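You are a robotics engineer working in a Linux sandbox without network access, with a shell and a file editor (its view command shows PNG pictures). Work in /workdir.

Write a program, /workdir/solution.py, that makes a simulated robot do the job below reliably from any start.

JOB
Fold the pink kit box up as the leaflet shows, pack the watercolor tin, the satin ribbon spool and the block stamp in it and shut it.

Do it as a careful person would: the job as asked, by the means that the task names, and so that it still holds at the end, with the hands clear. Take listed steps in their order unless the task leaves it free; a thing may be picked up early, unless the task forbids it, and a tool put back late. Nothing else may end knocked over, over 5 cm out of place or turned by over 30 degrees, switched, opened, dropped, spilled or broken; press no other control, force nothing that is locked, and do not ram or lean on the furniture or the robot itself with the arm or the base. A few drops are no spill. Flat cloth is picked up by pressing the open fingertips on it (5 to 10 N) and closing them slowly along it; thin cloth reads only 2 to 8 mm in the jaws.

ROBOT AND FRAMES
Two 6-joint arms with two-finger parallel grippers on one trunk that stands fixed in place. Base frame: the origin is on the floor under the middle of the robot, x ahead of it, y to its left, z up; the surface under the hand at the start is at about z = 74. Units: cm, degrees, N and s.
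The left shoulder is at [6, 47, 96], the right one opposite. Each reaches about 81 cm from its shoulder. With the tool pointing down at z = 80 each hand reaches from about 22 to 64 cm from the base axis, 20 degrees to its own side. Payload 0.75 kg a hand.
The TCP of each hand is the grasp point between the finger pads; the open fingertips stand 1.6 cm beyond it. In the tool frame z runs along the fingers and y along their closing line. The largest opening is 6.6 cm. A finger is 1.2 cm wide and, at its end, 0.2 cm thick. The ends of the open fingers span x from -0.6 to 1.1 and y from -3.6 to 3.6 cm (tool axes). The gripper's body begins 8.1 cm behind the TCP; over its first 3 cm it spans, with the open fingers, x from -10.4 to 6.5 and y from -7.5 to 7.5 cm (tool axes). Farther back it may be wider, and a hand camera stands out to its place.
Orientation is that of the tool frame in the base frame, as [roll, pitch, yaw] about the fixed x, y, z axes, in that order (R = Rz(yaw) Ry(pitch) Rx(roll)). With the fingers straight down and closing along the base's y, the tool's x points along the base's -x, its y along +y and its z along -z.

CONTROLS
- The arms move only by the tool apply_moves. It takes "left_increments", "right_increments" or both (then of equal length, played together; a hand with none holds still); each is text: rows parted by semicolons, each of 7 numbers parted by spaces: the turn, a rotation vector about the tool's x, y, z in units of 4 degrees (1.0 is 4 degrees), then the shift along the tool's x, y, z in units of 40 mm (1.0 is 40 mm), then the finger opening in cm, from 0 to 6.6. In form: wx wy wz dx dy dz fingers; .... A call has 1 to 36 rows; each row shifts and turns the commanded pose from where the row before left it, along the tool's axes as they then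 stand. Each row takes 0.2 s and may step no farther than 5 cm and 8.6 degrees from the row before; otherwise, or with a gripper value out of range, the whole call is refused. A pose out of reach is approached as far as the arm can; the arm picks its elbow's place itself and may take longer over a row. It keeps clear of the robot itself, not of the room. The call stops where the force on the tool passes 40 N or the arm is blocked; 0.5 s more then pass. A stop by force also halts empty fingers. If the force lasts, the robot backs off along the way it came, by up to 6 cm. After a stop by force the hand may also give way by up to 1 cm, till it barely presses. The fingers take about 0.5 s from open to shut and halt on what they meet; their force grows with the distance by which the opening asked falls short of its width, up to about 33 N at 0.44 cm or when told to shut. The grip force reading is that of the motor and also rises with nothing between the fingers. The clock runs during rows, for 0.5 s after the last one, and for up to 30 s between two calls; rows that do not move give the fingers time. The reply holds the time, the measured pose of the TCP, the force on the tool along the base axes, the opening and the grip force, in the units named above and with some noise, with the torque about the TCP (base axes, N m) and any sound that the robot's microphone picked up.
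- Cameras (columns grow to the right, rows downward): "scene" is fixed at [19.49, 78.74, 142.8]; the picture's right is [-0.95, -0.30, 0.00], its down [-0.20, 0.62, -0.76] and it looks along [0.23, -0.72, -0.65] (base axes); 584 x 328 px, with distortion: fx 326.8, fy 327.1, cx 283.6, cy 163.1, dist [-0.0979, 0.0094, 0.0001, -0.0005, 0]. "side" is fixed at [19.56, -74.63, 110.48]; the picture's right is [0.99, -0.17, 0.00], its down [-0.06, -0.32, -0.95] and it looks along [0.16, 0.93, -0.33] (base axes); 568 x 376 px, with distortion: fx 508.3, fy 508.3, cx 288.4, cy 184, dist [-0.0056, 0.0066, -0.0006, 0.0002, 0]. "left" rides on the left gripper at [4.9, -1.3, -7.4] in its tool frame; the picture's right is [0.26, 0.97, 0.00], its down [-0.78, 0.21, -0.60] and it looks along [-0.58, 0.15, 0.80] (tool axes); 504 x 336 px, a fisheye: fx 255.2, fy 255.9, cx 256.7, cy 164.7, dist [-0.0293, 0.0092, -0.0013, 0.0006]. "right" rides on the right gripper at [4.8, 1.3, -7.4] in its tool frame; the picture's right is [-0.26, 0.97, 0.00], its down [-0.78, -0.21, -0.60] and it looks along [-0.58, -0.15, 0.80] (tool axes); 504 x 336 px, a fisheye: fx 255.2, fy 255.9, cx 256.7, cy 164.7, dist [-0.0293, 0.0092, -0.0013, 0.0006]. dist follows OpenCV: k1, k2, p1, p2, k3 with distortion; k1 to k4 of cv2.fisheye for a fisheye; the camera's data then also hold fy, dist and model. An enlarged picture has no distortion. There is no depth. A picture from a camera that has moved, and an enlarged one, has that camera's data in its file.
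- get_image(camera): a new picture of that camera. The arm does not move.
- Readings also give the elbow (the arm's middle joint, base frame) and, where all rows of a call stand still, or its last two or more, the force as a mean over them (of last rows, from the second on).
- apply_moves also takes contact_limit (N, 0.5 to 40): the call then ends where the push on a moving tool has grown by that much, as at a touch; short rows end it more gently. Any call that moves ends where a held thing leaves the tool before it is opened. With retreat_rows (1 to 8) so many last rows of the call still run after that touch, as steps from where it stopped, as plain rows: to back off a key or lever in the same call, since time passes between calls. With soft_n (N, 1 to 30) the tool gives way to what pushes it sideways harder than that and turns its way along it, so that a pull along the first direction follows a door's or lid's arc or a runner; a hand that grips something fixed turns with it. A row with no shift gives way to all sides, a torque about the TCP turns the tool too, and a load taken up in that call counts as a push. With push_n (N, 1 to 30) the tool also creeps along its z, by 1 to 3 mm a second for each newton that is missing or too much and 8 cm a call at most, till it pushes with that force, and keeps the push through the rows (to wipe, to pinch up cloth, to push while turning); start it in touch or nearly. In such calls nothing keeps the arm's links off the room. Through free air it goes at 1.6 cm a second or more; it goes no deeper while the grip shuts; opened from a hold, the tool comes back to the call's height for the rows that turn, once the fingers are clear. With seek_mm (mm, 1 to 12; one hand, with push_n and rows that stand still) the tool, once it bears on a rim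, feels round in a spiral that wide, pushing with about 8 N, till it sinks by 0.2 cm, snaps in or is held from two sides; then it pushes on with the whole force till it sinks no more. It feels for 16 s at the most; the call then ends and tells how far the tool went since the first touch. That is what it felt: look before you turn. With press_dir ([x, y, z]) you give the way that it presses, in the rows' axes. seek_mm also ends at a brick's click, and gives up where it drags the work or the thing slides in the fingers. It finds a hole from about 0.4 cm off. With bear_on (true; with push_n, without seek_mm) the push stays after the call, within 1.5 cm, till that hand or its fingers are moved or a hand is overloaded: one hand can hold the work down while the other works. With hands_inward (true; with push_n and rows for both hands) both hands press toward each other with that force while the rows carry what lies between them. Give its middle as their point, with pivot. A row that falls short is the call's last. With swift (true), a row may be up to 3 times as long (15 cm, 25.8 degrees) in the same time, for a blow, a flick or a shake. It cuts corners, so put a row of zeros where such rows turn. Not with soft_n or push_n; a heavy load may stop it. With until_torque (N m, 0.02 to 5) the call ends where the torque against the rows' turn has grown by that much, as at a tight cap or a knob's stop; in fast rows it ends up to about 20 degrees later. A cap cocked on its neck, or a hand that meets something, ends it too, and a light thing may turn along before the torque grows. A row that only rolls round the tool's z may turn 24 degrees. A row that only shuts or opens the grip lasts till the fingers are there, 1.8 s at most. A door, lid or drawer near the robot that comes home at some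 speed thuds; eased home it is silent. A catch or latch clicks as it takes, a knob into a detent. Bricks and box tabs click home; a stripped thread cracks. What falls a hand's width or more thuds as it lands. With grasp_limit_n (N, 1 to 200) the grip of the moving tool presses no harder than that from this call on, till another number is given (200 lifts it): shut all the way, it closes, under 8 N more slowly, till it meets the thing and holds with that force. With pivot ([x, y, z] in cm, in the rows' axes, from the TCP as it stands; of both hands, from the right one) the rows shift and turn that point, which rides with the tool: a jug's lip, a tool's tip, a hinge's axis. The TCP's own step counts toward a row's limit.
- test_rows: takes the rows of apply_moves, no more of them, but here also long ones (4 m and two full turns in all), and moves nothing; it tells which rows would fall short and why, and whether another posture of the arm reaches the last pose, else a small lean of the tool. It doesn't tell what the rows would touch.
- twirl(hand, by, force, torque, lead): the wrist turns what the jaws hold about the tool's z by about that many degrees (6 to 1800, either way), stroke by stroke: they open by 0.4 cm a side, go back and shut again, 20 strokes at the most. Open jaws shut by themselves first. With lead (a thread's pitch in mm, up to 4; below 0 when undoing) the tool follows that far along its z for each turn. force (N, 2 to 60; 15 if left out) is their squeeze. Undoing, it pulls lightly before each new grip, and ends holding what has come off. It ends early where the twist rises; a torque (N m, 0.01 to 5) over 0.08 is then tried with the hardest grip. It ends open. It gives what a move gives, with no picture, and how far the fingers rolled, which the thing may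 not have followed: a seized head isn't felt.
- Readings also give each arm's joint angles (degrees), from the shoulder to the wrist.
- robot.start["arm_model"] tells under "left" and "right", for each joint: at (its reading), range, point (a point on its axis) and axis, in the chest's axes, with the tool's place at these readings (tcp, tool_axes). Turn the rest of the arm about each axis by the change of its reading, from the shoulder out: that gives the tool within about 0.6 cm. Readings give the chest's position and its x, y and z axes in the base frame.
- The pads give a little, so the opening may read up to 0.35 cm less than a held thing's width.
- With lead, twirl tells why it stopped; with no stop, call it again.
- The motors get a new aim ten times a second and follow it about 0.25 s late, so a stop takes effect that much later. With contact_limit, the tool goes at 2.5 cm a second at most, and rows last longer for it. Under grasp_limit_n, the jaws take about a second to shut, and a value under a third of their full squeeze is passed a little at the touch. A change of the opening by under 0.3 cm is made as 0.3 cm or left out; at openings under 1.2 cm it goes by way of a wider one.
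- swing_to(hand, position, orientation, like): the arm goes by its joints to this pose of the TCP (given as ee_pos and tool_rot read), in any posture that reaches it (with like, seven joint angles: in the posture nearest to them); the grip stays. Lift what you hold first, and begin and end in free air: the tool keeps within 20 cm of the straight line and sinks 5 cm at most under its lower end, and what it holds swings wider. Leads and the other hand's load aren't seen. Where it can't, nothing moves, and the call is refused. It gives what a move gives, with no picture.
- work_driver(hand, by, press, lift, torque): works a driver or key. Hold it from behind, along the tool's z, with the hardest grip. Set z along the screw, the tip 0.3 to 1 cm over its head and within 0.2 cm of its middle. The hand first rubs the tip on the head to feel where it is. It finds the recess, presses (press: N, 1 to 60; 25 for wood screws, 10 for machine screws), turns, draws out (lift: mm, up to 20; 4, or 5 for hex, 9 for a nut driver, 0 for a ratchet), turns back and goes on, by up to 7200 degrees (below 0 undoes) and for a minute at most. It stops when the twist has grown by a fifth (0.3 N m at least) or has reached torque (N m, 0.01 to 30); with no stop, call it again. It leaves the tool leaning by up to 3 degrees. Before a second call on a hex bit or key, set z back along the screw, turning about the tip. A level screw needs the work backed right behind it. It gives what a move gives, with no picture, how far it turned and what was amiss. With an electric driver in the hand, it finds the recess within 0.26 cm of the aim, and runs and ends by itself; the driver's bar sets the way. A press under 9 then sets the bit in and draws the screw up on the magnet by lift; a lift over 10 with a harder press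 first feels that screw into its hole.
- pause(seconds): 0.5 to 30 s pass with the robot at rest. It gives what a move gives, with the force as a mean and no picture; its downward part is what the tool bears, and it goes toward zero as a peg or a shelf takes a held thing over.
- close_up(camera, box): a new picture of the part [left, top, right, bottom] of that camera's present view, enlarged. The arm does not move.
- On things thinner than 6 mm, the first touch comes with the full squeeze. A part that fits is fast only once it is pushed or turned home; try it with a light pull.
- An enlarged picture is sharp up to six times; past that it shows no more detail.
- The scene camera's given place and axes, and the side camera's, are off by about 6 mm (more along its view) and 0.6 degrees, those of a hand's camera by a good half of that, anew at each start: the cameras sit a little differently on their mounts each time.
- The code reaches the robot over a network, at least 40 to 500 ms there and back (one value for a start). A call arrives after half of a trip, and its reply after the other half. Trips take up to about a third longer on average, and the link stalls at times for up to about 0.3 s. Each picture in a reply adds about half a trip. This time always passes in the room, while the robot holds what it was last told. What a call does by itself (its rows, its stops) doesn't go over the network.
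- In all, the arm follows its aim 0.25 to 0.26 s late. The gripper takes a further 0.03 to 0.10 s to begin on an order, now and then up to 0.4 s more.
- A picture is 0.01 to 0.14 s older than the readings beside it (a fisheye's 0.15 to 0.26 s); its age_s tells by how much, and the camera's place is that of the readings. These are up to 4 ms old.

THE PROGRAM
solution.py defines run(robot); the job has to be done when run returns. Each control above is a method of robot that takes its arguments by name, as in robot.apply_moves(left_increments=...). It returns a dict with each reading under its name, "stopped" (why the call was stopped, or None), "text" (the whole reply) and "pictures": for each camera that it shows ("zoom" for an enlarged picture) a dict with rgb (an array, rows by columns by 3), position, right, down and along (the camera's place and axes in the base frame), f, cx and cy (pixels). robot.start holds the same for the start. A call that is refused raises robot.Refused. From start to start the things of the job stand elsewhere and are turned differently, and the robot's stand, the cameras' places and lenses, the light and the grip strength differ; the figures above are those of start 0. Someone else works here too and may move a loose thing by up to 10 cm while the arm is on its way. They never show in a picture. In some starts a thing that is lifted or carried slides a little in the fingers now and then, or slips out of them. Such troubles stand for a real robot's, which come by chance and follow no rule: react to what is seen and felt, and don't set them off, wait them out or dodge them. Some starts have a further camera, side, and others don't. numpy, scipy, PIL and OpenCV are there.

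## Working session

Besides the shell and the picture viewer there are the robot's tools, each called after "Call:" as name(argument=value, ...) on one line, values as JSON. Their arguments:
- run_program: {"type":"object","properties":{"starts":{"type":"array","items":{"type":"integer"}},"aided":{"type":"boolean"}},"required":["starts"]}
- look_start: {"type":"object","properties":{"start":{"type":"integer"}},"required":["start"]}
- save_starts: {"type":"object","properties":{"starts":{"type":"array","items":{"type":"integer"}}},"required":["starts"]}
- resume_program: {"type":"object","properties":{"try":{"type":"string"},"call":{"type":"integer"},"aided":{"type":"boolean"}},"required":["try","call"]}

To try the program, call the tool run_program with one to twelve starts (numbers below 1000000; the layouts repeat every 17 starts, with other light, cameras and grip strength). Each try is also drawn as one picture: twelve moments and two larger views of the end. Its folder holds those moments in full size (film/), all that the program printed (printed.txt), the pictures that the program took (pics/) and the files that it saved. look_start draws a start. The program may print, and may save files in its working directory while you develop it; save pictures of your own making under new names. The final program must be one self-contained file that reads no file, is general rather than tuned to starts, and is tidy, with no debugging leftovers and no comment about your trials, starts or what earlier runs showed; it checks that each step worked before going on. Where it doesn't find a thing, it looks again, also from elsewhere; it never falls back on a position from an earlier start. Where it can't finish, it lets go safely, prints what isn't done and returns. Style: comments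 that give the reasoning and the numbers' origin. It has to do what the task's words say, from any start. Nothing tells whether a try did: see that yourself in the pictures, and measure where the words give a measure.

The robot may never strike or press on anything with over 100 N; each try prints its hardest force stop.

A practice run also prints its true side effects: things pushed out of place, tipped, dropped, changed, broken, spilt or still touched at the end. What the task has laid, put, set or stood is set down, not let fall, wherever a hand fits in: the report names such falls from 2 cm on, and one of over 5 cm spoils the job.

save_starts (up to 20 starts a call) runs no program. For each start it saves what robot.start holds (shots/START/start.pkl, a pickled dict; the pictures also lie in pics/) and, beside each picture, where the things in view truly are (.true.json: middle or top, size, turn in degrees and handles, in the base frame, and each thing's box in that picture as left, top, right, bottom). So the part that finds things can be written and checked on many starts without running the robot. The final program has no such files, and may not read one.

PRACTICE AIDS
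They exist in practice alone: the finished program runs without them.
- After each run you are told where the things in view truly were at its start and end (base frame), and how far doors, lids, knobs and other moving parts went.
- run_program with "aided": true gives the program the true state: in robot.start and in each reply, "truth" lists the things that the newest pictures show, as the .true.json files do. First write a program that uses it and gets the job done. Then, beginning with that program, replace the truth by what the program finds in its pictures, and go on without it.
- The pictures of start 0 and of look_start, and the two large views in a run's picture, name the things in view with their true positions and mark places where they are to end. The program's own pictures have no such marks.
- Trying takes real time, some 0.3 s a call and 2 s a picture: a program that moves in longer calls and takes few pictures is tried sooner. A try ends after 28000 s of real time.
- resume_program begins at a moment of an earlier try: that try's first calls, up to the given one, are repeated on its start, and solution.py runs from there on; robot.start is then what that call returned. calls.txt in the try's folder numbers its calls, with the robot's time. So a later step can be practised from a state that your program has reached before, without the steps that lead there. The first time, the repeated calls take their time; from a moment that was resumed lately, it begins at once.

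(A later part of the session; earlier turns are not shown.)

```bash
cd /workdir && cat src/f_fold.py
```

```text
# ---------------------------------------------------------------- folding

REACH = {"side": 6.23, "wing": 5.43, "inner": 5.98}       # from hinge to free edge
FORK = 6.0      # the opening at which one fingertip is on the lid and the other behind the back wall
SHOULDER_WAY = {"left": Y, "right": -Y}


def kind(name):
    return name.rstrip("LR")


def set_after(fold):
    """The angle that a crease keeps after it has been held at this one for some seconds. The share is
    that of this board; a right angle thus takes a fold of 154 degrees."""
    return 0.585 * fold


class Folder(Watcher):
    def __init__(self, robot):
        super().__init__(robot)
        self.tries = Counter()      # how often each fold has been tried

    def at(self, point, z, y, finger=0.0):
        """hand(), with the point and the directions in the box frame."""
        return self.track.box @ hand(vec(*point), z, y, finger)

    def along(self, direction):
        return self.track.box[:3, :3] @ direction

    def hinge_of(self, name, shift):
        """A point on a hinge whose parent lies flat, and the way out from it (box frame)."""
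        p = PANELS[name]
        return p.hinge + shift * np.abs(p.axis), np.cross(Z, p.axis)

    def come_to(self, *aims):
        """Hands come to their poses, (arm, pose, opening) each, and see that the box is still there."""
        before = self.track.box
        self.play(*[Path(arm).over(pose, 10, gap=gap).wait(1) for arm, pose, gap in aims])
        self.see(*[aim[0] for aim in aims])
        if gap_between(before, self.track.box)[0] > 1.5:
            raise Trouble("the box has been moved")

    def hold(self, arm, spot, lean, force=15.0):
        """Shut fingertips press the board on the table."""
        def pose(up=0.0):
            return self.at((*spot, HALF + up), leaning(lean, SHOULDER_WAY[arm.side]), -self.closing(arm))
        self.come_to((arm, pose(3), 0))
        self.play(Path(arm).to(pose(0.3), 4).wait(1))
        self.play(Path(arm).to(pose(), 1.5).to(pose(), push=-force * Z, rows=3).wait(1), free=False)

    def closing(self, arm):
        """The closing line across the box that has the hand's camera look toward its middle."""
        return X if arm.side == "left" else -X

    def insist(self, arm, pose, way, tries=5):
        """The soft arm falls short against a load: aim on by as much as is missing along way."""
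        for _ in range(tries):
            missing = np.dot(apply(pose, TIP) - apply(arm.true(), TIP), way)
            self.note("insist", None, missing)
            if missing < 0.1:
                break
            p = Path(arm)
            p.pose = shifted(p.pose, min(missing, 0.6) * way)
            self.play(p.wait(2), free=False)

    def let_go(self, arm, height=10.0):
        p = Path(arm).to(arm.wish, rows=2)
        self.play(p.by(max(TABLE_Z + height - apply(p.pose, TIP)[2], 0) * Z))

    def pressing(self, arm, start, end):
        """The easiest pose in which shut fingertips press at start and can go on to end; or None."""
        way, _ = arm.way_to(start)
        poses = [hand(start, leaning(lean, -way), np.cross(Z, way)) for lean in (10, 20, 30, 40, 45, 50)]
        costs = [arm.strain(T) + arm.strain(shifted(T, end - start)) for T in poses]
        return poses[np.argmin(costs)] if min(costs) < np.inf else None

    def slide(self, goal, spots):
        """Fingertips press on the blank, each hand's at its spot, and draw it over the table to goal."""
        start = self.track.box
        poses = {arm: self.pressing(arm, apply(start, spot), apply(goal, spot)) for arm, spot in spots.items()}

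        def pose(arm, s, up=0.0):
            return shifted(poses[arm], apply(blend(start, goal, s), spots[arm]) - apply(start, spots[arm]) + up * Z)
        self.come_to(*[(arm, pose(arm, 0, 3), 0) for arm in spots])
        self.play(*[Path(arm).to(pose(arm, 0, 0.3), 4).wait(1) for arm in spots])
        paths = [Path(arm).to(pose(arm, 0), 1.5).to(pose(arm, 0), push=-7 * Z, rows=3) for arm in spots]
        cm, deg = gap_between(start, goal)
        for s in np.linspace(0, 1, int(cm + 0.4 * deg) + 3):
            for p in paths:
                way = unit(pose(p.arm, s + 0.01)[:3, 3] - pose(p.arm, s)[:3, 3])
                p.to(pose(p.arm, s), 100, push=3 * way - 7 * Z)
        self.play(*[p.wait(2).to(p.pose, rows=2).by(10 * Z).grip(OPEN, 3) for p in paths])
        self.track.place_box(goal, 1, 3)

    def pinch_up(self, arm, name, shift, lean, y, roll):
        """Lifts a flat panel. The outer fingertip slides over the table till it pushes the free edge,
        which leaves the inner one just behind the crease. That presses down, the fingers take the
        panel by its width, and the hand rolls about the crease. The grip is light, since a pad that is
        squeezed in by as much as the board is thick jumps over the edge; so the hand also draws
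        inward, which keeps the outer pad on the edge."""
        hinge, out = self.hinge_of(name, shift)
        s, length, axis = np.sign(np.dot(y, out)), REACH[kind(name)], PANELS[name].axis
        span = min(length + 0.37, OPEN)
        outer, inner, inward = TIP + s * span / 2 * Y, TIP - s * span / 2 * Y, -self.along(out)

        def at_edge(clear, up=0.0, tilt=5.0):
            edge = hinge + (length + clear) * out + (up - HALF) * Z
            return self.track.box @ turn_about(edge, axis, -tilt) @ hand(edge, lean, y, s * span / 2)

        def tip():      # how far the outer one is from the edge, and above the table
            off = apply(arm.true(), outer) - apply(at_edge(0), outer)
            self.note("tip", None, -np.dot(off, inward), off[2])
            return -np.dot(off, inward), off[2]

        def rolled(angle, gap=span - 0.1):
            return turn_about(apply(flat, inner), self.along(axis), angle) @ flat @ frame(p=-s * (span - gap) / 2 * Y)
        self.come_to((arm, at_edge(1.2, 2.5), span))
        for low in (0.05, 0.2, 0.35):
            # A joint that turns back shifts the tip by more than the board is thick, so the approach is shallow.
            self.play(Path(arm).to(at_edge(1.6, 0.8), 5).to(at_edge(1.1, 0.5), 2).wait(1))
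            self.play(Path(arm).to(at_edge(0.6, 0.3), 2).wait(1))
            p = Path(arm).to(at_edge(0.3, 0.05 - low), 2)
            for clear in (-0.5, -0.9, -1.3, -1.7):      # a tip that rubs on the table stays behind
                self.play(p.to(at_edge(clear, -low), 2, push=(1 - clear) * inward - Z, at=outer).wait(1), free=False)
                p = Path(arm)
                if tip()[0] < -0.25:
                    break
            if tip()[1] < 0.2:
                break
            self.play(Path(arm).to(at_edge(clear, 1)))
            self.see(arm)
        # Both tips bear at 2.3 degrees: the board's thickness over the span. Near the shoulder the
        # joints' friction adds so much to the force that is read, that a harder press would be stopped.
        flat = at_edge(tip()[0] - 0.2, tilt=2.3)
        press = 2 * inward - np.interp(arm.way_to(flat[:3, 3])[1], (45, 58), (12, 16)) * Z
        p = Path(arm).to(flat, push=2 * inward - 2 * Z, at=outer, rows=3).to(flat, push=press, at=inner, rows=4)
        self.play(p.wait(1), free=False)
        p = Path(arm).grip(length - 0.8).to(rolled(0), push=press + 1.5 * inward, at=inner, rows=3).wait(3)
        limit, first_step = ((9, 1), (7, 5), (7, 1), (5, 5))[self.tries[name] % 4]      # N, degrees a row
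        for angle in np.r_[first_step:10:first_step, np.linspace(10, roll, int(roll / 5) - 1)]:
            p.to(rolled(angle), push=press + 1.5 * inward, at=inner)
        self.play(p.wait(12), free=False, grasp_limit_n=limit)
        self.note("pinch", name, arm.opening)
        p = Path(arm).grip(OPEN).to(rolled(roll, OPEN), rows=3).wait(1)
        self.play(p.by(3 * Z).to(shifted(rolled(0, OPEN), 7 * Z)), grasp_limit_n=200)
        self.track.expect_fold(name, 18, 3)

    def fold_over(self, arm, name, shift, lean, y, fold, hold=35):
        """The outer finger takes a raised panel by its edge and carries it round to the angle fold.

        A wing is so far from the holding hand that a level push would turn the box. There the pad
        is tilted over the edge and bears down on it, so that the lid's friction on the table holds.
        Once the other wing stands, the hand comes upright sooner, or its rail would push that back.
        """
        hinge, out = self.hinge_of(name, shift)
        s, length, wing = np.sign(np.dot(y, out)), REACH[kind(name)], kind(name) == "wing"
        start, rest = self.track.angles[name], set_after(fold)
        rises = 100 if self.track.angles["wingL" if name == "wingR" else "wingR"] > 75 else 125

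        def along_panel(angle):
            return rot(PANELS[name].axis, angle) @ out

        def pose(angle, tilted, clear=0.0):
            tilt, gap = (np.interp(angle, (60, 85, rises, 160), (25, 45, 45, 8)), 3) if tilted else (0, OPEN)
            bite = np.interp(angle, (60, 125, 160), (0.9, 1.1, 1.4)) if tilted else 1.4
            tip = length * along_panel(angle) + HALF * along_panel(angle - 90) - bite * along_panel(max(angle, 90 + tilt))
            tip[2] = max(tip[2], -0.05)
            pose = self.at(hinge + tip + clear * out, rot(PANELS[name].axis, tilt) @ lean, y, s * gap / 2)
            return dict(pose=pose, gap=gap, at=TIP + s * gap / 2 * Y)
        first = pose(start, wing, 0.9)
        p = Path(arm).over(first["pose"], 9, gap=first["gap"])
        for angle in np.linspace(start, fold, int((fold - start) / 7) + 2):
            push = -4 * out if angle < 55 and not wing else np.interp(angle, (120, 155), (1.5, 5)) * along_panel(angle + 90)
            push -= np.interp(angle, (65, 85, 125, 150), (0, 6, 5, 0)) * wing * along_panel(angle)
            p.to(**pose(angle, wing), speed=5, push=self.along(push))
        self.play(p, free=False)
        self.insist(arm, p.pose, self.along(along_panel(fold + 90)))
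        self.play(Path(arm).wait(hold), free=False)
        self.note("over", name)
        p = Path(arm).to(**pose(fold, False), rows=4 * wing)
        for angle in np.linspace(fold, rest - 14, 8):
            p.to(**pose(angle, False), speed=8)
        self.play(p.by(4 * Z))
        self.track.expect_fold(name, rest, 4)
        if not wing:        # its ears have met the flat walls on the way, which bent them back
            for end in ("front", "back"):
                self.track.expect_fold(end + "ear" + name[-1], -42, 5)

    def fold_ear(self, arm, name, fold=153.0):
        """The outer finger sweeps the ear round, low and with its upright pad, so that the side wall
        does not tip in. Then it goes outside that wall and backs it while the inner one creases the ear."""
        s, e = (1 if name.endswith("R") else -1), (1 if name.startswith("back") else -1)
        y, lean, height, radius = self.closing(arm), leaning(42 if e > 0 else 33, e * Y), 1.6, 4.3
        tilt = np.tan(np.radians(90 - self.track.angles["side" + name[-1]]))

        def pose(angle, gap, finger, out=0.0):
            c, n = cis(angle)
            out += SIDE_U - radius * n + HALF * c - 0.2 * (finger * c < 0) * finger
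            return self.at((s * out, e * (EAR_V + radius * c + HALF * n + 0.42), height), lean, y, finger * s * y[0] * gap / 2)

        def backed(angle, slack=0.0):
            gap = 2 * HALF + radius * cis(angle)[1] + slack
            return dict(pose=pose(angle, gap, -1), gap=gap)
        start = min(self.track.angles[name], 0) - 12
        wide = 6 * max(tilt, 0) - 2.2 * cis(start)[1]       # the leaning finger must pass the ear's end too
        p = Path(arm).over(pose(start, 3 + wide, 1, wide), 9, gap=3 + wide)
        for angle in np.linspace(start, 98, 14):
            p.to(pose(angle, 3, 1), 5, push=self.along(vec(-s * cis(angle)[0], -e * cis(angle)[1], 0)), gap=3)
        p.to(pose(98, 0.6, 1), gap=0.6, rows=3).wait(2).to(pose(84, 0.6, -1), 3).to(**backed(84, 1.0), rows=6).wait(1)
        arc = [(95, 0.4), (105, 0.1), (115, 0), (125, 0), (135, 0), (145, 0), (fold, 0)]
        for angle, slack in arc:
            p.to(**backed(angle, slack), speed=4, rows=2)
        self.play(p.wait(20), free=False)
        self.note("ear", name, arm.opening)
        p = Path(arm)       # a side wall that is pushed out stays out, so the hand keeps leaning on it
        for angle, slack in [(a, 0) for a, _ in arc[-2::-1]] + [(85, 0), (72, 1.2)]:
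            p.to(**backed(angle, slack), speed=8, push=self.along(-0.7 * s * X * (angle > 90)))
        self.play(p.by(6.5 * Z))
        self.track.expect_fold(name, set_after(fold), 4)

    def raise_front(self, arm, top=72.0):
        """The lower finger hooks under the inner wall's edge and stands the whole front up."""
        lean, bent = leaning(35, -Y), self.track.angles["inner"]

        def pose(front):
            frames = panel_frames(dict(self.track.angles, front=front, rim=0.3 * front, inner=bent + 0.3 * front))
            tip = apply(frames["inner"], (0, -19.0, -HALF))
            edge = apply(frames["inner"], (0, -20.6, -HALF))
            tip[2] = max(min(tip[2], edge[2] - 2.2), -0.05) if front < 35 else tip[2]
            tip[1] = min(tip[1], edge[1] + 0.7 * (edge[2] - tip[2])) if front < 35 else tip[1]
            return self.at(tip, lean, Y, -OPEN / 2)
        p = Path(arm).over(shifted(pose(0), self.along(-2.5 * Y)), 9, gap=OPEN)
        self.play(p.through([pose(f) for f in np.linspace(0, top, 15)], 7).wait(20), free=False)
        self.note("raised", "front")
        self.play(Path(arm).through([pose(f) for f in np.linspace(top, 36, 6)], 8).by(self.along(-5.5 * lean)))
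        for name, angle, sd in (("front", 42, 4), ("rim", 2, 1), ("inner", bent + 2, 2)):
            self.track.expect_fold(name, angle, sd)

    def on(self, name, point, z, x, finger=0.0, **angles):
        """tool() in the frame of a panel, at these fold angles."""
        return self.track.box @ panel_frames(dict(self.track.angles, **angles))[name] @ tool(vec(*point), z, np.cross(z, x), finger)

    def on_inner(self, front, rim, inner, r, clear=0.05):
        """The point of the inner wall's outer face that is r from its crease, at these fold angles."""
        T = panel_frames(dict(self.track.angles, front=front, rim=rim, inner=inner))["inner"]
        return apply(T, (0, -WALL_V - HEIGHT - ROLL - r, -HALF - clear))

    def break_rim(self, arm):
        """The shut fingertips stand the front up and fold the narrow rim over the ears.

        The inner wall's crease is broken already, and the softer for it: under a point it would take
        the whole fold. So the fingers' straight end edge lies across it and holds it at its own angle.
        """
        def pose(front, rim, inner, lean, clear=0.0):
            end = self.on_inner(front, rim, max(inner, a["inner"]), 0.7, clear)
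            return self.track.box @ tool(end - 0.48 * vec(0, *cis(lean)), leaning(lean, -Y), self.closing(arm))
        a = self.track.angles
        first = pose(a["front"], 2, 0, 58, 0.8)
        self.play(Path(arm).by(self.along(-2 * Y)).to(shifted(first, self.along(-3 * Y)), gap=0).to(first, 4).wait(1))
        self.settle(arm)
        p = Path(arm)
        for front in np.linspace(a["front"], 90, 6):
            p.to(pose(front, 3, 0, 58), 4, push=self.along(1.5 * Y))
        for rim, inner, lean, forward, down in ((10, 30, 50, 5, 3), (15, 40, 35, 8, 7), (30, 38, 22, 7, 9),
                                                (50, 30, 10, 4, 11), (70, 20, 0, 2, 12)):
            p.to(pose(90, rim, inner, lean), 2, push=self.along(vec(0, forward, -down)), rows=3).wait(1)
        self.play(p, free=False)
        self.note("punched", "tabs")
        self.insist(arm, p.pose, -Z, tries=2)
        self.play(Path(arm).wait(10), free=False)
        self.note("punched", "tabs")
        p = Path(arm).to(pose(90, 40, 20, 30), rows=5).through([pose(f, 35, 20, 50) for f in np.linspace(90, 45, 5)], 6)
        self.play(p.to(pose(45, 35, 20, 52, 1.5)))
        for name, angle in (("front", 51), ("rim", 36), ("inner", max(a["inner"], 24))):
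            self.track.expect_fold(name, angle, 4)

    def roll_in(self, arm):
        """The far fingertip stands the front up again and rolls the inner wall down over the ears.

        Of two creases in a row, the one that bears more moment takes the whole fold. So the finger
        first pushes just past the rim, which folds that, and only then farther out on the inner wall.
        """
        def pose(front, rim, inner, r, lean, gap=3, clear=0.05):
            return self.at(self.on_inner(front, max(rim, a["rim"]), max(inner, a["inner"]), r, clear), leaning(lean, -Y), Y, gap / 2)
        a = self.track.angles
        first = pose(a["front"], 0, 0, 1.0, 52, clear=1.2)
        p = Path(arm).by(self.along(-2 * Y)).grip(3).to(shifted(first, self.along(-3 * Y))).to(first, 4)
        for front in np.linspace(a["front"], 90, 6):
            p.to(pose(front, 0, a["inner"] + 4, 1.0, 52), 4, push=self.along(1.5 * Y))
        # Lean and opening keep the near fingertip 2 to 4 mm off the front wall, where it would stick.
        for rim, inner, r, lean, gap, forward, down in (
                (55, 32, 1.0, 47, 3, 2, 6), (70, 32, 0.9, 42, 2.6, 0, 8), (85, 33, 0.9, 41, 2.6, -1, 7),
                (92, 35, 1.2, 35, 2.6, -2, 6.5), (92, 40, 2.2, 18, 3.1, -2, 4.5), (90, 50, 3.2, 8, 3.3, -1, 2),
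                (90, 58, 4.5, 0, 3.5, -1, 1)):
            p.to(pose(90, rim, inner, r, lean, gap), 2, push=self.along(vec(0, forward, -down)), gap=gap, rows=3).wait(1)
        self.play(p.to(self.astride(2.9, 1.2), 2, gap=2.9, rows=3), free=False)
        self.note("rolled", "tabs")

    def astride(self, gap, height):
        """The upright hand over the front wall, with the near fingertip on its outer face."""
        return self.at((0, -WALL_V - HALF - 0.05, height), -Z, Y, -gap / 2)

    def work_tabs(self, arm):
        """The tabs meet the floor 2 cm short of their slots and must ride up to get on, so the fingers
        rise as they shut. The slots leave only 1.4 mm of play: the fingers draw the wall down both
        while they squeeze and while they ease."""
        squeezes = [0.8, 0.9]
        for _ in range(5):
            self.play(Path(arm).to(self.astride(1.0, 1.9), 2, gap=squeezes[0], rows=8).wait(2), free=False)
            self.note("squeezed", "tabs")
            p = Path(arm)
            if arm.opening < 1.0:       # the wall has come upright
                squeezes.pop(0)
                p.to(self.astride(1.0, 1.5), 2, push=-12 * Z, rows=4).wait(2).grip(1.2, 3)
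            self.play(p.to(p.pose, gap=2.0, rows=2).to(self.astride(1.6, 0.9), 3, rows=2), free=False)
            self.note("eased", "tabs")
            if not squeezes or "click" in self.heard:
                return

    def press_rim(self, arm):
        pose = self.at((0, -7.0, HEIGHT + 0.25), leaning(15, -Y), Y)
        p = Path(arm).to(self.astride(1.2, 1.2), 3, gap=2.6, rows=2).by(7 * Z)
        self.play(p.to(shifted(pose, 1.5 * Z), gap=0, rows=4).to(shifted(pose, 0.4 * Z), 3).wait(2))
        self.settle(arm)
        self.play(Path(arm).to(shifted(pose, -0.2 * Z), 2, push=-14 * Z, rows=6).wait(3).to(pose, rows=2).by(2 * Z))
        self.note("pressed", "tabs")

    def hold_front(self, arm):
        """The hand takes the double wall and bears down on it."""
        self.come_to((arm, self.at((0, -7.3, 8.5), -Z, Y), 3))
        pose = self.at((0, -7.3, 3.0), -Z, Y)
        self.play(Path(arm).to(shifted(pose, 4.5 * Z), 5).to(pose, 5).wait(1))
        self.settle(arm)
        self.play(Path(arm).grip(0.5, 4).to(pose, push=-8 * Z, rows=3).wait(1), free=False)

    def carry(self, holder, goal):
        """The holding hand slides the box over the table."""
        move = goal @ inv(self.track.box)
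        p = Path(holder).to(holder.wish, rows=2).to(move @ holder.wish, 6, 15).wait(2)
        self.play(p.to(p.pose, push=-8 * Z, rows=3).wait(1), free=False)
        self.track.place_box(goal, 1, 3)

    def on_lid(self, back, lid, r, lean, clear=0.0):
        """The shut fingertips on the lid's outer face, r from its hinge."""
        F = panel_frames(dict(self.track.angles, back=back, lid=lid))["lid"]
        T = tool(apply(F, (0, WALL_V + HEIGHT + r, -HALF - clear)), leaning(lean, Y), X)
        return self.track.box @ shifted(T, -0.48 * abs(T[:3, 0] @ F[:3, 2]) * F[:3, 2])

    def raise_back(self, arm, holder, r, top=86.0):
        """The holding hand tips the box onto its front edge, which lifts the lid off the table;
        the other one goes under its far end, r from the hinge, and stands back wall and lid up."""
        def pose(back, out=0.0):
            return self.on_lid(back, 0.1 * back, r + out, np.interp(back, (10, 50), (50, 62)))
        level = holder.wish
        edge = apply(self.track.box, (0, -WALL_V - HALF, -HALF))
        self.play(Path(arm).over(pose(7, 8), 12, gap=0))
        self.play(Path(holder).to(turn_about(edge, self.along(X), 12) @ level, rows=6), free=False)
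        self.play(Path(arm).to(pose(7), 8).to(pose(14), 8), free=False)
        self.note("hooked", "back")
        self.play(Path(holder).to(level, rows=6).to(level, push=-8 * Z, rows=2), free=False)
        self.play(Path(arm).through([pose(f) for f in np.linspace(14, top, 16)], 10).wait(35), free=False)
        self.note("raised", "back")
        self.play(Path(arm).through([pose(f) for f in np.linspace(top, 25, 10)], 10).to(pose(25, 6)))
        self.track.expect_fold("back", 36, 5)

    def fork(self, back, lid, r, clear=0.0, behind=0.0):
        """The upper fingertip on the lid, r from its hinge, and the lower one behind the back wall."""
        F = panel_frames(dict(self.track.angles, back=back, lid=lid))["lid"]
        tip = apply(F, (0, WALL_V + HEIGHT + r, -HALF - clear))
        lean = min(np.degrees(np.arccos(np.clip((WALL_V + HALF + behind - tip[1]) / FORK, 0, 1))), 62)
        return self.at(tip, leaning(lean, Y), Y, -FORK / 2)

    def shut_lid(self, arm, helper):
        """One hand brings the lid over and backs the box; the other steadies it by the rim and then
        tucks the flap in, whose edge swings 1 cm wide of the front wall unless bent past 101 degrees.
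        Tells whether the wings have gone in: one that lands on its wall stops the lid 2 cm short."""
        def front(v, height):
            return self.at((0, v, height), leaning(57, -Y), Y)

        def on_flap(lid, flap, r, clear=0.0):
            F = panel_frames(dict(self.track.angles, back=90, lid=lid, flap=flap))["flap"]
            return front(*apply(F, (0, WALL_V + HEIGHT + LID_LEN + r, -HALF - clear))[1:])

        def closing(lid, behind=0.0):
            return self.fork(90, lid, np.interp(lid, (58, 90), (5.3, 5.7)), -0.15, behind)
        back, bent = self.track.angles["back"], self.track.angles["flap"]
        rim = front(-7.1, HEIGHT + 0.3)
        self.play(Path(arm).over(self.fork(back - 8, 0, 21), 21, gap=FORK).to(self.fork(back - 8, 0, 12.8), 8),
                  Path(helper).over(shifted(rim, Z), 10, gap=0).wait(1))
        self.play(Path(helper).to(rim, 2).to(rim, push=-7 * Z, rows=3), free=False)
        p = Path(arm).through([self.fork(a, 0, np.interp(a, (62, 90), (12.8, 5.3))) for a in np.linspace(back, 90, 14)], 8)
        self.play(p.through([closing(a, 0.3) for a in np.linspace(0, 60, 13)], 4).wait(15), free=False)
        self.note("lid", "lid", np.linalg.norm(apply(arm.true(), TIP - FORK / 2 * Y) - apply(arm.wish, TIP - FORK / 2 * Y)))
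        if np.linalg.norm(apply(arm.true(), TIP - FORK / 2 * Y) - apply(arm.wish, TIP - FORK / 2 * Y)) > 1.55:
            return False
        p = Path(helper).to(rim, rows=2).to(front(-12.5, 8)).to(front(-12.5, 16)).to(on_flap(56, bent, 3.6, 1.5))
        self.play(p, Path(arm).wait(6).to(closing(60), rows=3), free=False)
        self.note("ready", "lid")
        self.play(Path(helper).through([on_flap(59, a, 3.6) for a in np.linspace(bent, 112, 9)], 4), free=False)
        self.note("tuck", "lid")
        p, q = Path(arm), Path(helper)
        for a in np.linspace(60, 78, 10):
            p.to(closing(a), 100, 100, rows=2)
            q.to(on_flap(a - 1, 112, np.interp(a, (71, 78), (3.6, 2.1))), 100, 100, rows=2)
        self.play(p, q, free=False)
        self.note("tuck", "lid")
        self.play(Path(helper).to(front(-11, 10), 6).to(front(-18, 16)))
        self.note("tuck", "lid")
        self.play(Path(arm).through([closing(a) for a in np.linspace(78, 90, 6)], 3).wait(5), free=False)
        self.note("home", "lid")
        self.press_lid(helper)
        self.play(Path(arm).by(self.along(vec(0, 0.5, 1)), 1).by(8 * Z))
        return True

    def lower_back(self, arm):
        """Shut fingertips push the back wall down onto the table, where it stays."""
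        def pose(back, clear=0.0):
            F = panel_frames(dict(self.track.angles, back=back))["back"]
            return self.at(apply(F, (0, WALL_V + 4.5, HALF + clear)), leaning(28, -Y), self.closing(arm))
        back = self.track.angles["back"]
        p = Path(arm).over(shifted(pose(back, 2), self.along(-4 * Y)), 13, gap=0).through([pose(back, 2)])
        self.play(p.through([pose(a) for a in np.linspace(back, 0, 8)]).wait(10).by(9 * Z))
        self.track.expect_fold("back", 2, 2)

    def press_lid(self, arm):
        """Shut fingertips push the lid down just behind its flap till it is flush; friction holds it."""
        pose = self.at((0, -5.3, HEIGHT + HALF + 0.1), leaning(30, -Y), Y)
        self.play(Path(arm).over(shifted(pose, 3.5 * Z), 13, gap=0).wait(1))
        self.settle(arm)
        self.play(Path(arm).to(shifted(pose, Z), 2).to(pose, 1).wait(2), free=False)
        self.insist(arm, pose, -Z)
        self.play(Path(arm).wait(35), free=False)
        self.note("pressed", "lid", apply(arm.true(), TIP) - apply(pose, TIP))
        self.play(Path(arm).by(2 * Z, 2).by(6 * Z))

    def bend_wing(self, arm, name, fold=112.0):
        """The fingers take a wing by its faces from the lid's far end and turn it about its crease."""
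        s, (c, n) = (1 if name.endswith("R") else -1), cis(15)
        z = -vec(s * n, c, 0)

        def pose(angle, out=0.0):
            return self.on(name, vec(s * 11.8, 24.0, 0) - out * z, z, vec(s * c, -n, 0), **{name: angle})
        start, rest = self.track.angles[name] + 14, 0.53 * fold      # a flat grip is at the wrist's end
        up = 9 * self.on("lid", (0, 0, 0), Z, X)[:3, 2]
        p = Path(arm).by(up).to(shifted(pose(start, 5), up), gap=5).to(pose(start, 5)).to(pose(start), 6).wait(1)
        self.play(p.grip(0, 5).through([pose(a) for a in np.linspace(start, fold, 12)], 8).wait(10), free=False)
        self.note("bent", name, arm.opening)
        self.play(Path(arm).through([pose(a) for a in np.linspace(fold, rest, 6)], 8).grip(3, 3).to(pose(rest, 5), 8))
        self.track.expect_fold(name, rest, 5)

    def bend_flap(self, arm, fold=100.0):
        """The fingers shut on the flap and turn it about its crease while the lid goes down onto
        the table, which is to back it for the wings' hard creasing."""
        def pose(back, angle, out=0.0):
            return self.on("flap", (0, 31.6 + out, 0), -Y, -X, back=back, lid=0, flap=angle)
        back = self.track.angles["back"]
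        p = Path(arm)
        p.to(p.pose @ frame(p=-5 * Z)).to(pose(back, 0, 5), gap=OPEN).to(pose(back, 0), 6).wait(1).grip(0, 6)
        self.play(p.through([pose(max(back * (1 - a / 78), 0.3), a) for a in np.linspace(0, fold, 16)], 8).wait(30), free=False)
        self.note("bent", "flap", arm.opening)
        rest = set_after(fold)
        p = Path(arm).through([pose(0.3, a) for a in np.linspace(fold, rest, 6)], 8)
        self.play(p.grip(3, 3).to(pose(0.3, rest, out=7), 8))
        for name, angle in (("back", 2), ("lid", 0), ("flap", rest)):
            self.track.expect_fold(name, angle, 5)

    def note(self, *words):
        pass
```

```bash
cd /workdir && cat src/c_arm.py src/e_bot.py; cat go.sh build.sh; cat dev/z1.py dev/z5.py
```

```text
# ---------------------------------------------------------------- one arm: where it is, how to aim it

DOWN = np.diag([-1.0, 1.0, -1.0])      # fingers down, closing along the base's y
TIP = vec(0.33, 0, 1.6)                # middle of the fingers' end edge, in the tool frame
WRIST = vec(0, 0, -20)                 # where the last three joints meet, in the tool frame
ARM_LENGTH = 58.0                      # shoulder to wrist, with the elbow still a little bent
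OPEN = 6.6
STIFFNESS = vec(0.85, 4.0, 4.0, 1.3, 0.7, 0.18)      # N m for each degree that a joint trails: from force and lag in a press


class Trouble(Exception):
    """The job cannot go on."""


class Slipped(Trouble):
    """A carried thing has left the fingers."""


def gravity_torque(tool, points, axes):
    """N m on each joint, from rough link masses (kg); the filters scale it to the real arm."""
    masses = [(1, 0.8, 0.3 * points[1] + 0.7 * points[2]), (2, 0.32, (points[2] + points[3]) / 2),
              (3, 0.41, (points[3] + points[4]) / 2), (4, 0.12, (points[4] + points[5]) / 2),
              (5, 0.6, apply(tool, (-1.5, 0, -11)))]
    lever = np.zeros((6, 3))
    for link, m, p in masses:
        lever[:link + 1] += m * (p - points[:link + 1])
    return -0.0981 * (axes[:, 0] * lever[:, 1] - axes[:, 1] * lever[:, 0])


def lean_and_twist(R):
    """An orientation as a lean of the fingers from straight down (rotation vector) after a twist."""
    axis = np.cross(-Z, R[:, 2])
    lean = unit(axis) * np.degrees(np.arctan2(np.linalg.norm(axis), -R[2, 2]))
    return np.r_[lean, yaw_of(from_rotvec(-lean) @ R @ DOWN.T)]


def carried(r):
    """Takes a shift and turn about a point to the shift and turn of the point r away from it."""
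    K = np.eye(6)
    K[:3, 3:] = np.radians(np.cross(np.eye(3), r)).T
    return K


def nudged(T, e):
    """T shifted by e[:3] and turned by e[3:] about its own origin, in base axes."""
    return frame(from_rotvec(e[3:6]) @ T[:3, :3], T[:3, 3] + e[:3])


class Arm:
    """Two linear models stand between a wish and a command, both learnt while working.

    The true hand differs from its reading by offsets of the tool, the foot and the joints and by
    flex under weight (`offsets`, kept by the Tracker). The reading trails the command by each
    joint's friction, by sag and by what is unknown of the first command (`lag`, kept here).
    """
    # Some millimetres and 2 to 6 degrees in all, as the robot's description has it.
    OFFSET_SD = np.r_[0.4, 0.4, 0.4, 0.7, 0.7, 3.0, 0.4, 0.4, 0.4, 0.4, 0.4, 0.4,
                      0.8, 0.8, 0.8, 2.0, 2.0, 0.1, 0.2, 0.8, 0.8, 0.5]

    def __init__(self, start, side):
        self.side, self.chain = side, Chain(start, side)
        self.offsets = np.zeros(len(self.OFFSET_SD))
        self.mount = np.eye(4)          # error of the camera's seat, in the tool frame
        self.q = self.chain.q0
        self.update(start)
        self.gap = OPEN
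        # Dead bands (degrees), first command's error, sag (degrees per N m), local bias.
        self.lag = np.r_[0.09, 0.78, 0.35, 0.12, 0.18, 0.13, np.zeros(6), 0.15, 0.1, 0.55, 0.45, -0.2, np.zeros(6)]
        self.lag_cov = np.diag(np.r_[0.04, 0.12, 0.12, 0.08, 0.08, 0.06, np.zeros(6),
                                     0.04, 0.1, 0.5, 0.5, 0.7, [0.1] * 6] ** 2)
        self.touching = False
        self.restart()
        self.give_up()

    def update(self, reply):
        s = self.side
        self.read = frame(Rotation.from_euler("xyz", reply[s + "_tool_rot"], degrees=True).as_matrix(),
                          reply[s + "_ee_pos"])
        self.q = self.chain.ik(self.read, np.array(reply[s + "_joint angles"])[Chain.USED], 3)[0]
        self.opening = reply[s + "_finger_gap"]
        self.force = np.array(reply[s + "_force"], float)

    def offset_basis(self, q):
        T, J = self.chain.jacobian(q)
        g = gravity_torque(*self.chain.links(q))
        return np.hstack([np.kron(np.eye(2), T[:3, :3]), carried(T[:3, 3] - self.chain.points[1]),
                          J[:, :5], (J * g)[:, 1:]])

    def true(self):
        """Where the tool truly is."""
        return nudged(self.read, self.offset_basis(self.q) @ self.offsets)

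    def solve(self, pose, q):
        """Joint readings at which the tool truly has this pose, and the miss."""
        for _ in range(2):
            e = self.offset_basis(q) @ self.offsets
            q, miss = self.chain.ik(frame(from_rotvec(-e[3:]) @ pose[:3, :3], pose[:3, 3] - e[:3]), q)
        return q, miss

    def way_to(self, point):
        """The level direction from the shoulder to a point, and how far that is."""
        away = (point - self.chain.points[1]) * (1, 1, 0)
        return unit(away), np.linalg.norm(away)

    def in_reach(self, pose):
        """The pose, drawn level toward the shoulder as far as it is beyond the arm's length."""
        wrist = apply(pose, WRIST)
        way, far = self.way_to(wrist)
        most = np.sqrt(max(ARM_LENGTH ** 2 - (wrist[2] - self.chain.points[1, 2]) ** 2, 0))
        return shifted(pose, min(most - far, 0) * way)

    def strain(self, pose):
        """A cost for the posture at this pose: stretched, near a joint's end, or with the wrist
        straight, where it would spin. Infinite where the pose is out of easy reach."""
        away = apply(pose, WRIST) - self.chain.points[1]
        spin, azimuth = lean_and_twist(pose[:3, :3])[3], np.degrees(np.arctan2(away[1], away[0]))
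        if np.linalg.norm(away) > ARM_LENGTH or abs(spin) > 140:
            return np.inf
        s = self.chain.axes[0, 2]
        q, miss = self.chain.ik(pose, (s * azimuth, 30, 80, 0, 60, np.clip(s * (azimuth - spin), -170, 170)), 12)
        # The shoulder ends at 70 degrees and the wrist's pitch at 126; the rest keeps the arm from flipping over.
        if miss > 0.1 or not (q[1] < 68 and 12 < q[4] < 115 and abs(q[3]) < 85 and abs(q[5]) < 160):
            return np.inf
        return max(45 - q[2], 0) / 10 + max(35 - q[4], 0) / 10 + abs(q[5]) / 90

    def lag_basis(self, q, friction):
        T, J = self.chain.jacobian(q)
        g = gravity_torque(*self.chain.links(q))
        soft_inverse = np.linalg.solve(J.T @ J + 2e-3 * np.eye(6), J.T)
        return np.hstack([-np.diag(friction), soft_inverse @ carried(T[:3, 3] - self.anchor),
                          np.diag(g)[:, 1:], np.eye(6)])

    def row(self, pose, gap, load):
        """The row that brings the tool truly to pose; commands lead by the lag and by the load."""
        q, miss = self.solve(pose, self.q_wish)
        if miss > 0.3:
            raise Trouble("the %s hand cannot reach %s" % (self.side, np.round(pose[:3, 3], 1)))
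        step = q - self.q_wish
        lead = self.chain.jacobian(q)[1].T @ (load * vec(1, 1, 1, *[np.pi / 180] * 3)) * 0.573 / STIFFNESS
        self.friction = np.clip(self.friction + (step + 0.2 * (lead - self.lead)) / 0.12, -1, 1)
        self.load, self.lead = load, lead
        self.lag_cov[17:, 17:] += np.eye(6) * 0.0012 * np.abs(step).max()
        self.q_cmd = q + lead - self.lag_basis(q, self.friction) @ self.lag
        new = self.chain.fk(self.q_cmd)
        x = untwist(inv(self.cmd) @ new)
        x /= max(1.0, np.linalg.norm(x[:3]) / 4.9, np.linalg.norm(x[3:]) / 8.5)        # a row's limits
        self.cmd, self.q_wish, self.wish, self.gap = self.cmd @ twist(x), q, pose, gap
        return " ".join("%.5f" % v for v in (*x[3:] / 4, *x[:3] / 4, gap))

    def learn_lag(self):
        """After a move through free air, the lag that was left tells the model's terms."""
        H = self.lag_basis(self.q, self.friction)
        noise = np.diag(0.07 ** 2 + ((1 - np.abs(self.friction)) * self.lag[:6]) ** 2)
        K = self.lag_cov @ H.T @ np.linalg.inv(H @ self.lag_cov @ H.T + noise)
        self.lag = self.lag + K @ (self.q - self.q_cmd - H @ self.lag)
        self.lag_cov = self.lag_cov - K @ H @ self.lag_cov

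    def restart(self):
        """At the start and after a stop, the command is the one that just bears the arm where it is."""
        self.anchor = self.read[:3, 3].copy()
        self.friction = np.zeros(6)     # the side of its dead band that each joint is on, -1 to 1
        self.lag[6:12] = self.lag_cov[6:12, :] = self.lag_cov[:, 6:12] = 0
        self.lag_cov[6:12, 6:12] = np.diag([0.25, 0.25, 0.4, 0.7, 0.7, 0.4]) ** 2
        self.cmd = self.chain.fk(self.q - self.lag_basis(self.q, self.friction) @ self.lag)

    def give_up(self):
        """The wish becomes the pose where the tool is, with no load."""
        self.q_wish, self.wish = self.q.copy(), self.true()
        self.load = np.zeros(6)         # what the tool is asked to exert: N and N cm about the TCP
        self.lead = np.zeros(6)         # the joints' lead that exerts it


# ---------------------------------------------------------------- moving

class Path:
    """Rows for one hand, 0.2 s apart: true poses, openings, and the load that the tool exerts."""

    def __init__(self, arm):
        self.arm, self.rows = arm, []
        self.pose, self.gap, self.load = arm.wish, arm.gap, arm.load

    def to(self, pose, speed=14.0, spin=35.0, push=None, at=TIP, gap=None, rows=1):
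        """The tool's point `at` goes straight (cm/s, degrees/s), and ends pushing with `push` (N)."""
        a, b = (np.r_[apply(T, at), lean_and_twist(T[:3, :3])] for T in (self.pose, pose))
        n = max(int(max(np.linalg.norm((b - a)[:3]) / speed, np.linalg.norm((b - a)[3:]) / spin) / 0.2) + 1, rows)
        load = np.zeros(6) if push is None else np.r_[push, np.cross(pose[:3, :3] @ at, push)]
        gap = self.gap if gap is None else gap
        for s in np.arange(1, n + 1) / n:
            x = a + s * (b - a)         # never through a twist of 180 degrees, where the wrist ends
            T = frame(from_rotvec(x[3:6]) @ rot(Z, x[6]) @ DOWN, x[:3]) @ frame(p=-at)
            self.rows.append((T, self.gap + s * (gap - self.gap), self.load + s * (load - self.load)))
        self.pose, self.gap, self.load = pose, gap, load
        return self

    def through(self, poses, speed=4.0, spin=30.0):
        for pose in poses:
            self.to(pose, speed, spin)
        return self

    def over(self, pose, height, gap=None):
        """Up to that height of the fingertips, across, and down to pose."""
        def raised(T):
            return self.arm.in_reach(shifted(T, max(TABLE_Z + height - apply(T, TIP)[2], 0) * Z))
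        return self.to(raised(self.pose)).to(raised(pose), gap=gap).to(pose, 10)

    def by(self, shift, speed=10.0):
        return self.to(shifted(self.pose, shift), speed)

    def grip(self, gap, rows=0):
        self.gap = gap
        return self.wait(rows)

    def wait(self, rows):
        self.rows += [(self.pose, self.gap, self.load)] * rows
        return self


def tool(point, z, y, finger=0.0):
    """Tool pose with the fingers along z, closing as nearly along y as can be, and their end at point.
    finger is the place along the closing line of the fingertip that is meant (0: their middle)."""
    z = unit(z)
    y = unit(y - z * np.dot(y, z))
    R = np.column_stack([np.cross(y, z), y, z])
    return frame(R, point - R @ (TIP + finger * Y))


def hand(point, z, y, finger=0.0):
    """As tool(), but where the 0.96 cm long end edge slants, its lower corner has the point's height."""
    T = tool(point, z, y, finger)
    return shifted(T, 0.48 * abs(T[2, 0]) * Z)


def leaning(deg, toward):
    """The fingers' direction when the hand leans from the upright toward that level direction."""
    return -np.cos(np.radians(deg)) * Z - np.sin(np.radians(deg)) * unit(toward)


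def cis(deg):
    return np.cos(np.radians(deg)), np.sin(np.radians(deg))


class Bot:
    def __init__(self, robot):
        self.robot = robot
        self.arms = {side: Arm(robot.start, side) for side in ("left", "right")}
        self.left, self.right = self.arms["left"], self.arms["right"]
        self.track = Tracker(self.arms)
        self.heard = ""
        self.first = {name: View(data, name, self.arms.get(name)) for name, data in robot.start["pictures"].items()}

    def call(self, name, **arguments):
        reply = getattr(self.robot, name)(**arguments)
        self.heard += "".join(re.findall("heard:.*", reply["text"]))
        if "left_ee_pos" in reply:
            for arm in self.arms.values():
                arm.update(reply)
        return reply

    def play(self, *paths, free=True, carrying=False, **options):
        """Runs the paths together. free: the hands end in free air, so that their lag can be learnt."""
        count = max(len(p.rows) for p in paths)
        rows = {p.arm: p.wait(count - len(p.rows)).rows for p in paths}
        for arm in rows:
            if not arm.touching:
                arm.q_wish = arm.q
        while count:
            part = math.ceil(count / math.ceil(count / 36))
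            plans = {arm: copy.copy(arm) for arm in rows}       # a row out of reach must leave the arms as they are
            text = {a.side + "_increments": ";".join(plans[a].row(*row) for row in rows[a][:part]) for a in rows}
            for arm, plan in plans.items():
                vars(arm).update(vars(plan))
            reply = self.call("apply_moves", **text, **options)
            short = re.search(".*out of reach.*", reply["text"])
            why = short.group() if short else reply["stopped"]
            if why:
                for arm in self.arms.values():
                    arm.restart()
                row = re.search(r"row (\d+)", why)
                lost = row and "left the tool" in why
                if carrying or not lost:        # card that gives way in the fingers ends a call too
                    for p in paths:
                        p.arm.give_up()
                    raise (Slipped if lost else Trouble)("a move was stopped: " + why)
                part = max(min(int(row.group(1)), count - 3), 0)
                for arm in self.arms.values():
                    if all(p.arm is not arm for p in paths):
                        rows[arm] = [None] * part + self.press_anew(arm).wait(count).rows
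                    arm.q_wish, arm.lead = arm.q, np.zeros(6)
            count, rows = count - part, {arm: rest[part:] for arm, rest in rows.items()}
        for p in paths:
            p.arm.touching = not free
            if free:
                p.arm.learn_lag()
        return reply

    def press_anew(self, arm):
        """A stop takes the load off both hands; a holding one puts it on again from where it is."""
        push = arm.load[:3]
        arm.give_up()
        return Path(arm).to(arm.wish, push=push, rows=3)

    def settle(self, arm, pose=None, within=0.08, tries=4):
        """Small moves through free air until the fingertips are where they are wished."""
        pose = arm.wish if pose is None else pose
        for _ in range(tries):
            if np.linalg.norm(apply(arm.true(), TIP) - apply(pose, TIP)) < within:
                break
            self.play(Path(arm).to(pose).wait(1))

    def picture(self, name):
        return View(self.call("get_image", camera=name)["pictures"][name], name, self.arms.get(name))

    def zoom(self, name, points):
        """An enlarged picture of a fixed camera that holds these points."""
        full = self.first[name]
        px = full.project(points)
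        lo = np.clip(px.min(0) - 4, 0, (full.w - 20, full.h - 20))
        box = [float(v) for v in (*lo, *np.clip(px.max(0) + 4, lo + 19, (full.w, full.h)))]
        return View(self.call("close_up", camera=name, box=box)["pictures"]["zoom"], name)
#!/bin/bash
# go.sh "devfiles" [run mark|- -] [to]: builds a staged experiment and dry-runs it (NODRY=1 skips that)
cd /workdir
if [ "$2" = "-" ] || [ -z "$2" ]; then F=None; else F="('$2', '$3')"; fi
if [ -z "$4" ]; then T=None; else T="'$4'"; fi
echo "FROM = $F; TO = $T; SNAPS = '$SNAPS'; CAM = '${CAM:-scene}'; KEEP = ${KEEP:-1}" > dev/cfg.py; ./build.sh dev/cfg.py $1 && { [ -n "$NODRY" ] || python3 dev/dry.py ${START:-7}; }
[ "$F" != None ] && grep "MARK $3 " runs/$2/printed.txt runs/$2/log.txt -hs | cut -c1-40; true
#!/bin/bash
# usage: build.sh [dev files...]   (no arguments: the final program)
cd /workdir; if [ $# -gt 0 ]; then cat src/*.py dev/hook.py "$@" > solution.py; else python3 dev/strip.py; fi
python3 -m py_compile solution.py && rm -rf __pycache__
DRY = 'DRY' in globals() and DRY
class Dev(Job):
    def note(self, *words):
        if DRY: return
        if words[0] == 'tip': self.tips = getattr(self, 'tips', []); t = '(%.2f %.2f)' % words[2:]; self.tips += [t] * (t not in self.tips[-1:])
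        if words[0] == 'pinch': print('    ', *self.tips); self.tips = []
        if words[1] is None: return
        if words[1] == 'tabs': return wall(self, words[0]) if 'rim' in TRUTH else 0
        if SNAPS and re.search(SNAPS, '%s %s' % words[:2]):
            pts = [[u, v, z] for u in (-13, 13) for v in (-20, 14) for z in (0, 10)]
            if words[1] in ('flap', 'wingL', 'wingR', 'back'): pts = [[u, v, z] for u in (-14, 14) for v in (-9, 30) for z in (0, 18)]
            if words[1] == 'lid': pts = [[u, v, z] for u in (-10, 10) for v in (-11, 11) for z in (0, 16)]
            snap(self, CAM if CAM in self.first else 'scene', words[0], pts)
        print('   .', *words, tr())
    def withdraw(self):
        print('   TROUBLE at call', self.ncall, tr())
        for a in self.arms.values(): print('  ', a.side, 'tip', tip_in_box(self, a), 'gap', a.opening, 'F', a.force, 'q', np.round(a.q))
        for c in self.first: snap(self, c, 'trouble')
        super().withdraw()
    def picture(self, name):
        v = super().picture(name); v.file = self.ncall, name; return v
    def zoom(self, name, points):
        v = super().zoom(name, points); v.file = self.ncall, 'zoom'; return v
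    def seen(self, views, best):
        _os.makedirs('s', exist_ok=True); d = _dump(self); d['first'] = {}
        _pk.dump(([{k: x for k, x in _slim(v).items()} for v in views], d), open('s/%03d_see.pk' % self.ncall, 'wb')) if KEEP else 0
        if 'pink kit box' not in TRUTH: return print('   see[%d] %.2f' % (self.ncall, best.share()), best.box[:2, 3], round(yaw_of(best.box), 1), ' '.join('%s=%d' % (n, a) for n, a in best.angles.items() if abs(a - self.__dict__.setdefault('was', {}).get(n, 0)) > 4 and not self.was.update({n: a})))
        t = TRUTH['pink kit box']; p = best.box; e = np.r_[p[:2, 3] - t['centre'][:2], wrap(yaw_of(p) - t['yaw'])]
        bad = ['%s %.0f not %.0f' % (n, a, TRUTH[n]['now']) for n, a in best.angles.items() if n in TRUTH and 'old' not in TRUTH[n] and abs(a - TRUTH[n]['now']) > 5]
        news = tr().split('tilt')[1][3:]; jump = np.abs(e - getattr(self, 'err', e * 0)); self.err = e
        if bad or news and KEEP or best.share() < 0.8 or max(jump[:2]) > 0.25 or jump[2] > 1.5:
            print('   see[%d] %.2f' % (self.ncall, best.share()), t['centre'][:2], t['yaw'], 'err', e, news, '!!' * bool(bad), ', '.join(bad))
    def spotted(self, name, found):
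        t = TRUTH.get(name); s, p = found[0] if found else (0, None)
        e = None if p is None or t is None else np.r_[p[:2, 3] - t['centre'][:2], wrap(yaw_of(p) - t['yaw'], 180) * (name != SPOOL)]
        if s < 0.8 or e is not None and (max(abs(e[:2])) > 0.5 or abs(e[2]) > 4): print('   spot[%d] %s %.2f' % (self.ncall, name[-5:], s), e, t and t['centre'])
    def move_thing(self, arm, name, grip, width, goal):
        a = self.things[name][:2, 3]; r = super().move_thing(arm, name, grip, width, goal)
        t = TRUTH.get(name); print('   move', arm.side, name[-5:], a, 'lean %.0f' % np.degrees(np.arccos(-grip[2, 2])), '->', goal[:2, 3], round(wrap(yaw_of(goal), 180)), t and (t['centre'], t['yaw'], t['tilt']), r); return r
    def draw_near(self, arm, name):
        a = self.things[name][:2, 3]; super().draw_near(arm, name); t = TRUTH.get(name)
        print('   draw', arm.side, name[-5:], a, '->', self.things[name][:2, 3], t and (t['centre'], t['yaw']))
if DRY:
    class Dev(Dev):
        def see(self, *a, **k): pass
        def picture(self, name): return self.first[name]
        def zoom(self, name, points): return self.first[name]
        def map_table(self, view): self.table += 1
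        def spot(self, name, arm, foot): return True
        def press_rim(self, arm): super().press_rim(arm); self.heard = 'click'
        def check_grip(self, *a): pass
        def candidates(self, name, *a):
            t = TRUTH[name]; self.things[name] = flat_pose(*t['centre'][:2], 74, t['yaw']); return [(1, self.things[name])]
def run(robot):
    if FROM: b = restore(Dev, robot, *FROM)
    else: _truth(robot.start); b = Dev(robot)
    stages(b, [(f.__name__, f) for _, f in b.steps()], FROM and FROM[1], TO)
# logs high force readings with the routine that made them
import traceback as _tb
_call5 = Bot.call
def _force_call(self, name, **kw):
    r = _call5(self, name, **kw)
    if name == 'apply_moves' and not DRY:
        st = [f for f in _tb.extract_stack() if f.name not in ('_force_call', 'play', '_dev_call', 'insist', 'settle')][-1]
        for a in self.arms.values():
            if a.side + '_increments' in kw and (np.linalg.norm(a.force) > 24 or st.name == 'pinch_up' and a.side == 'right'):
                print('   F[%d] %s:%d %s %.0f' % (self.ncall, st.name, st.lineno, a.side, np.linalg.norm(a.force)), a.force, 'asked', a.load[:3], 'off', apply(a.true(), TIP) - apply(a.wish, TIP), 'cmd-q', a.q_cmd - a.q, 'far %.0f' % a.way_to(a.read[:3, 3])[1])
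    return r
Bot.call = _force_call
```

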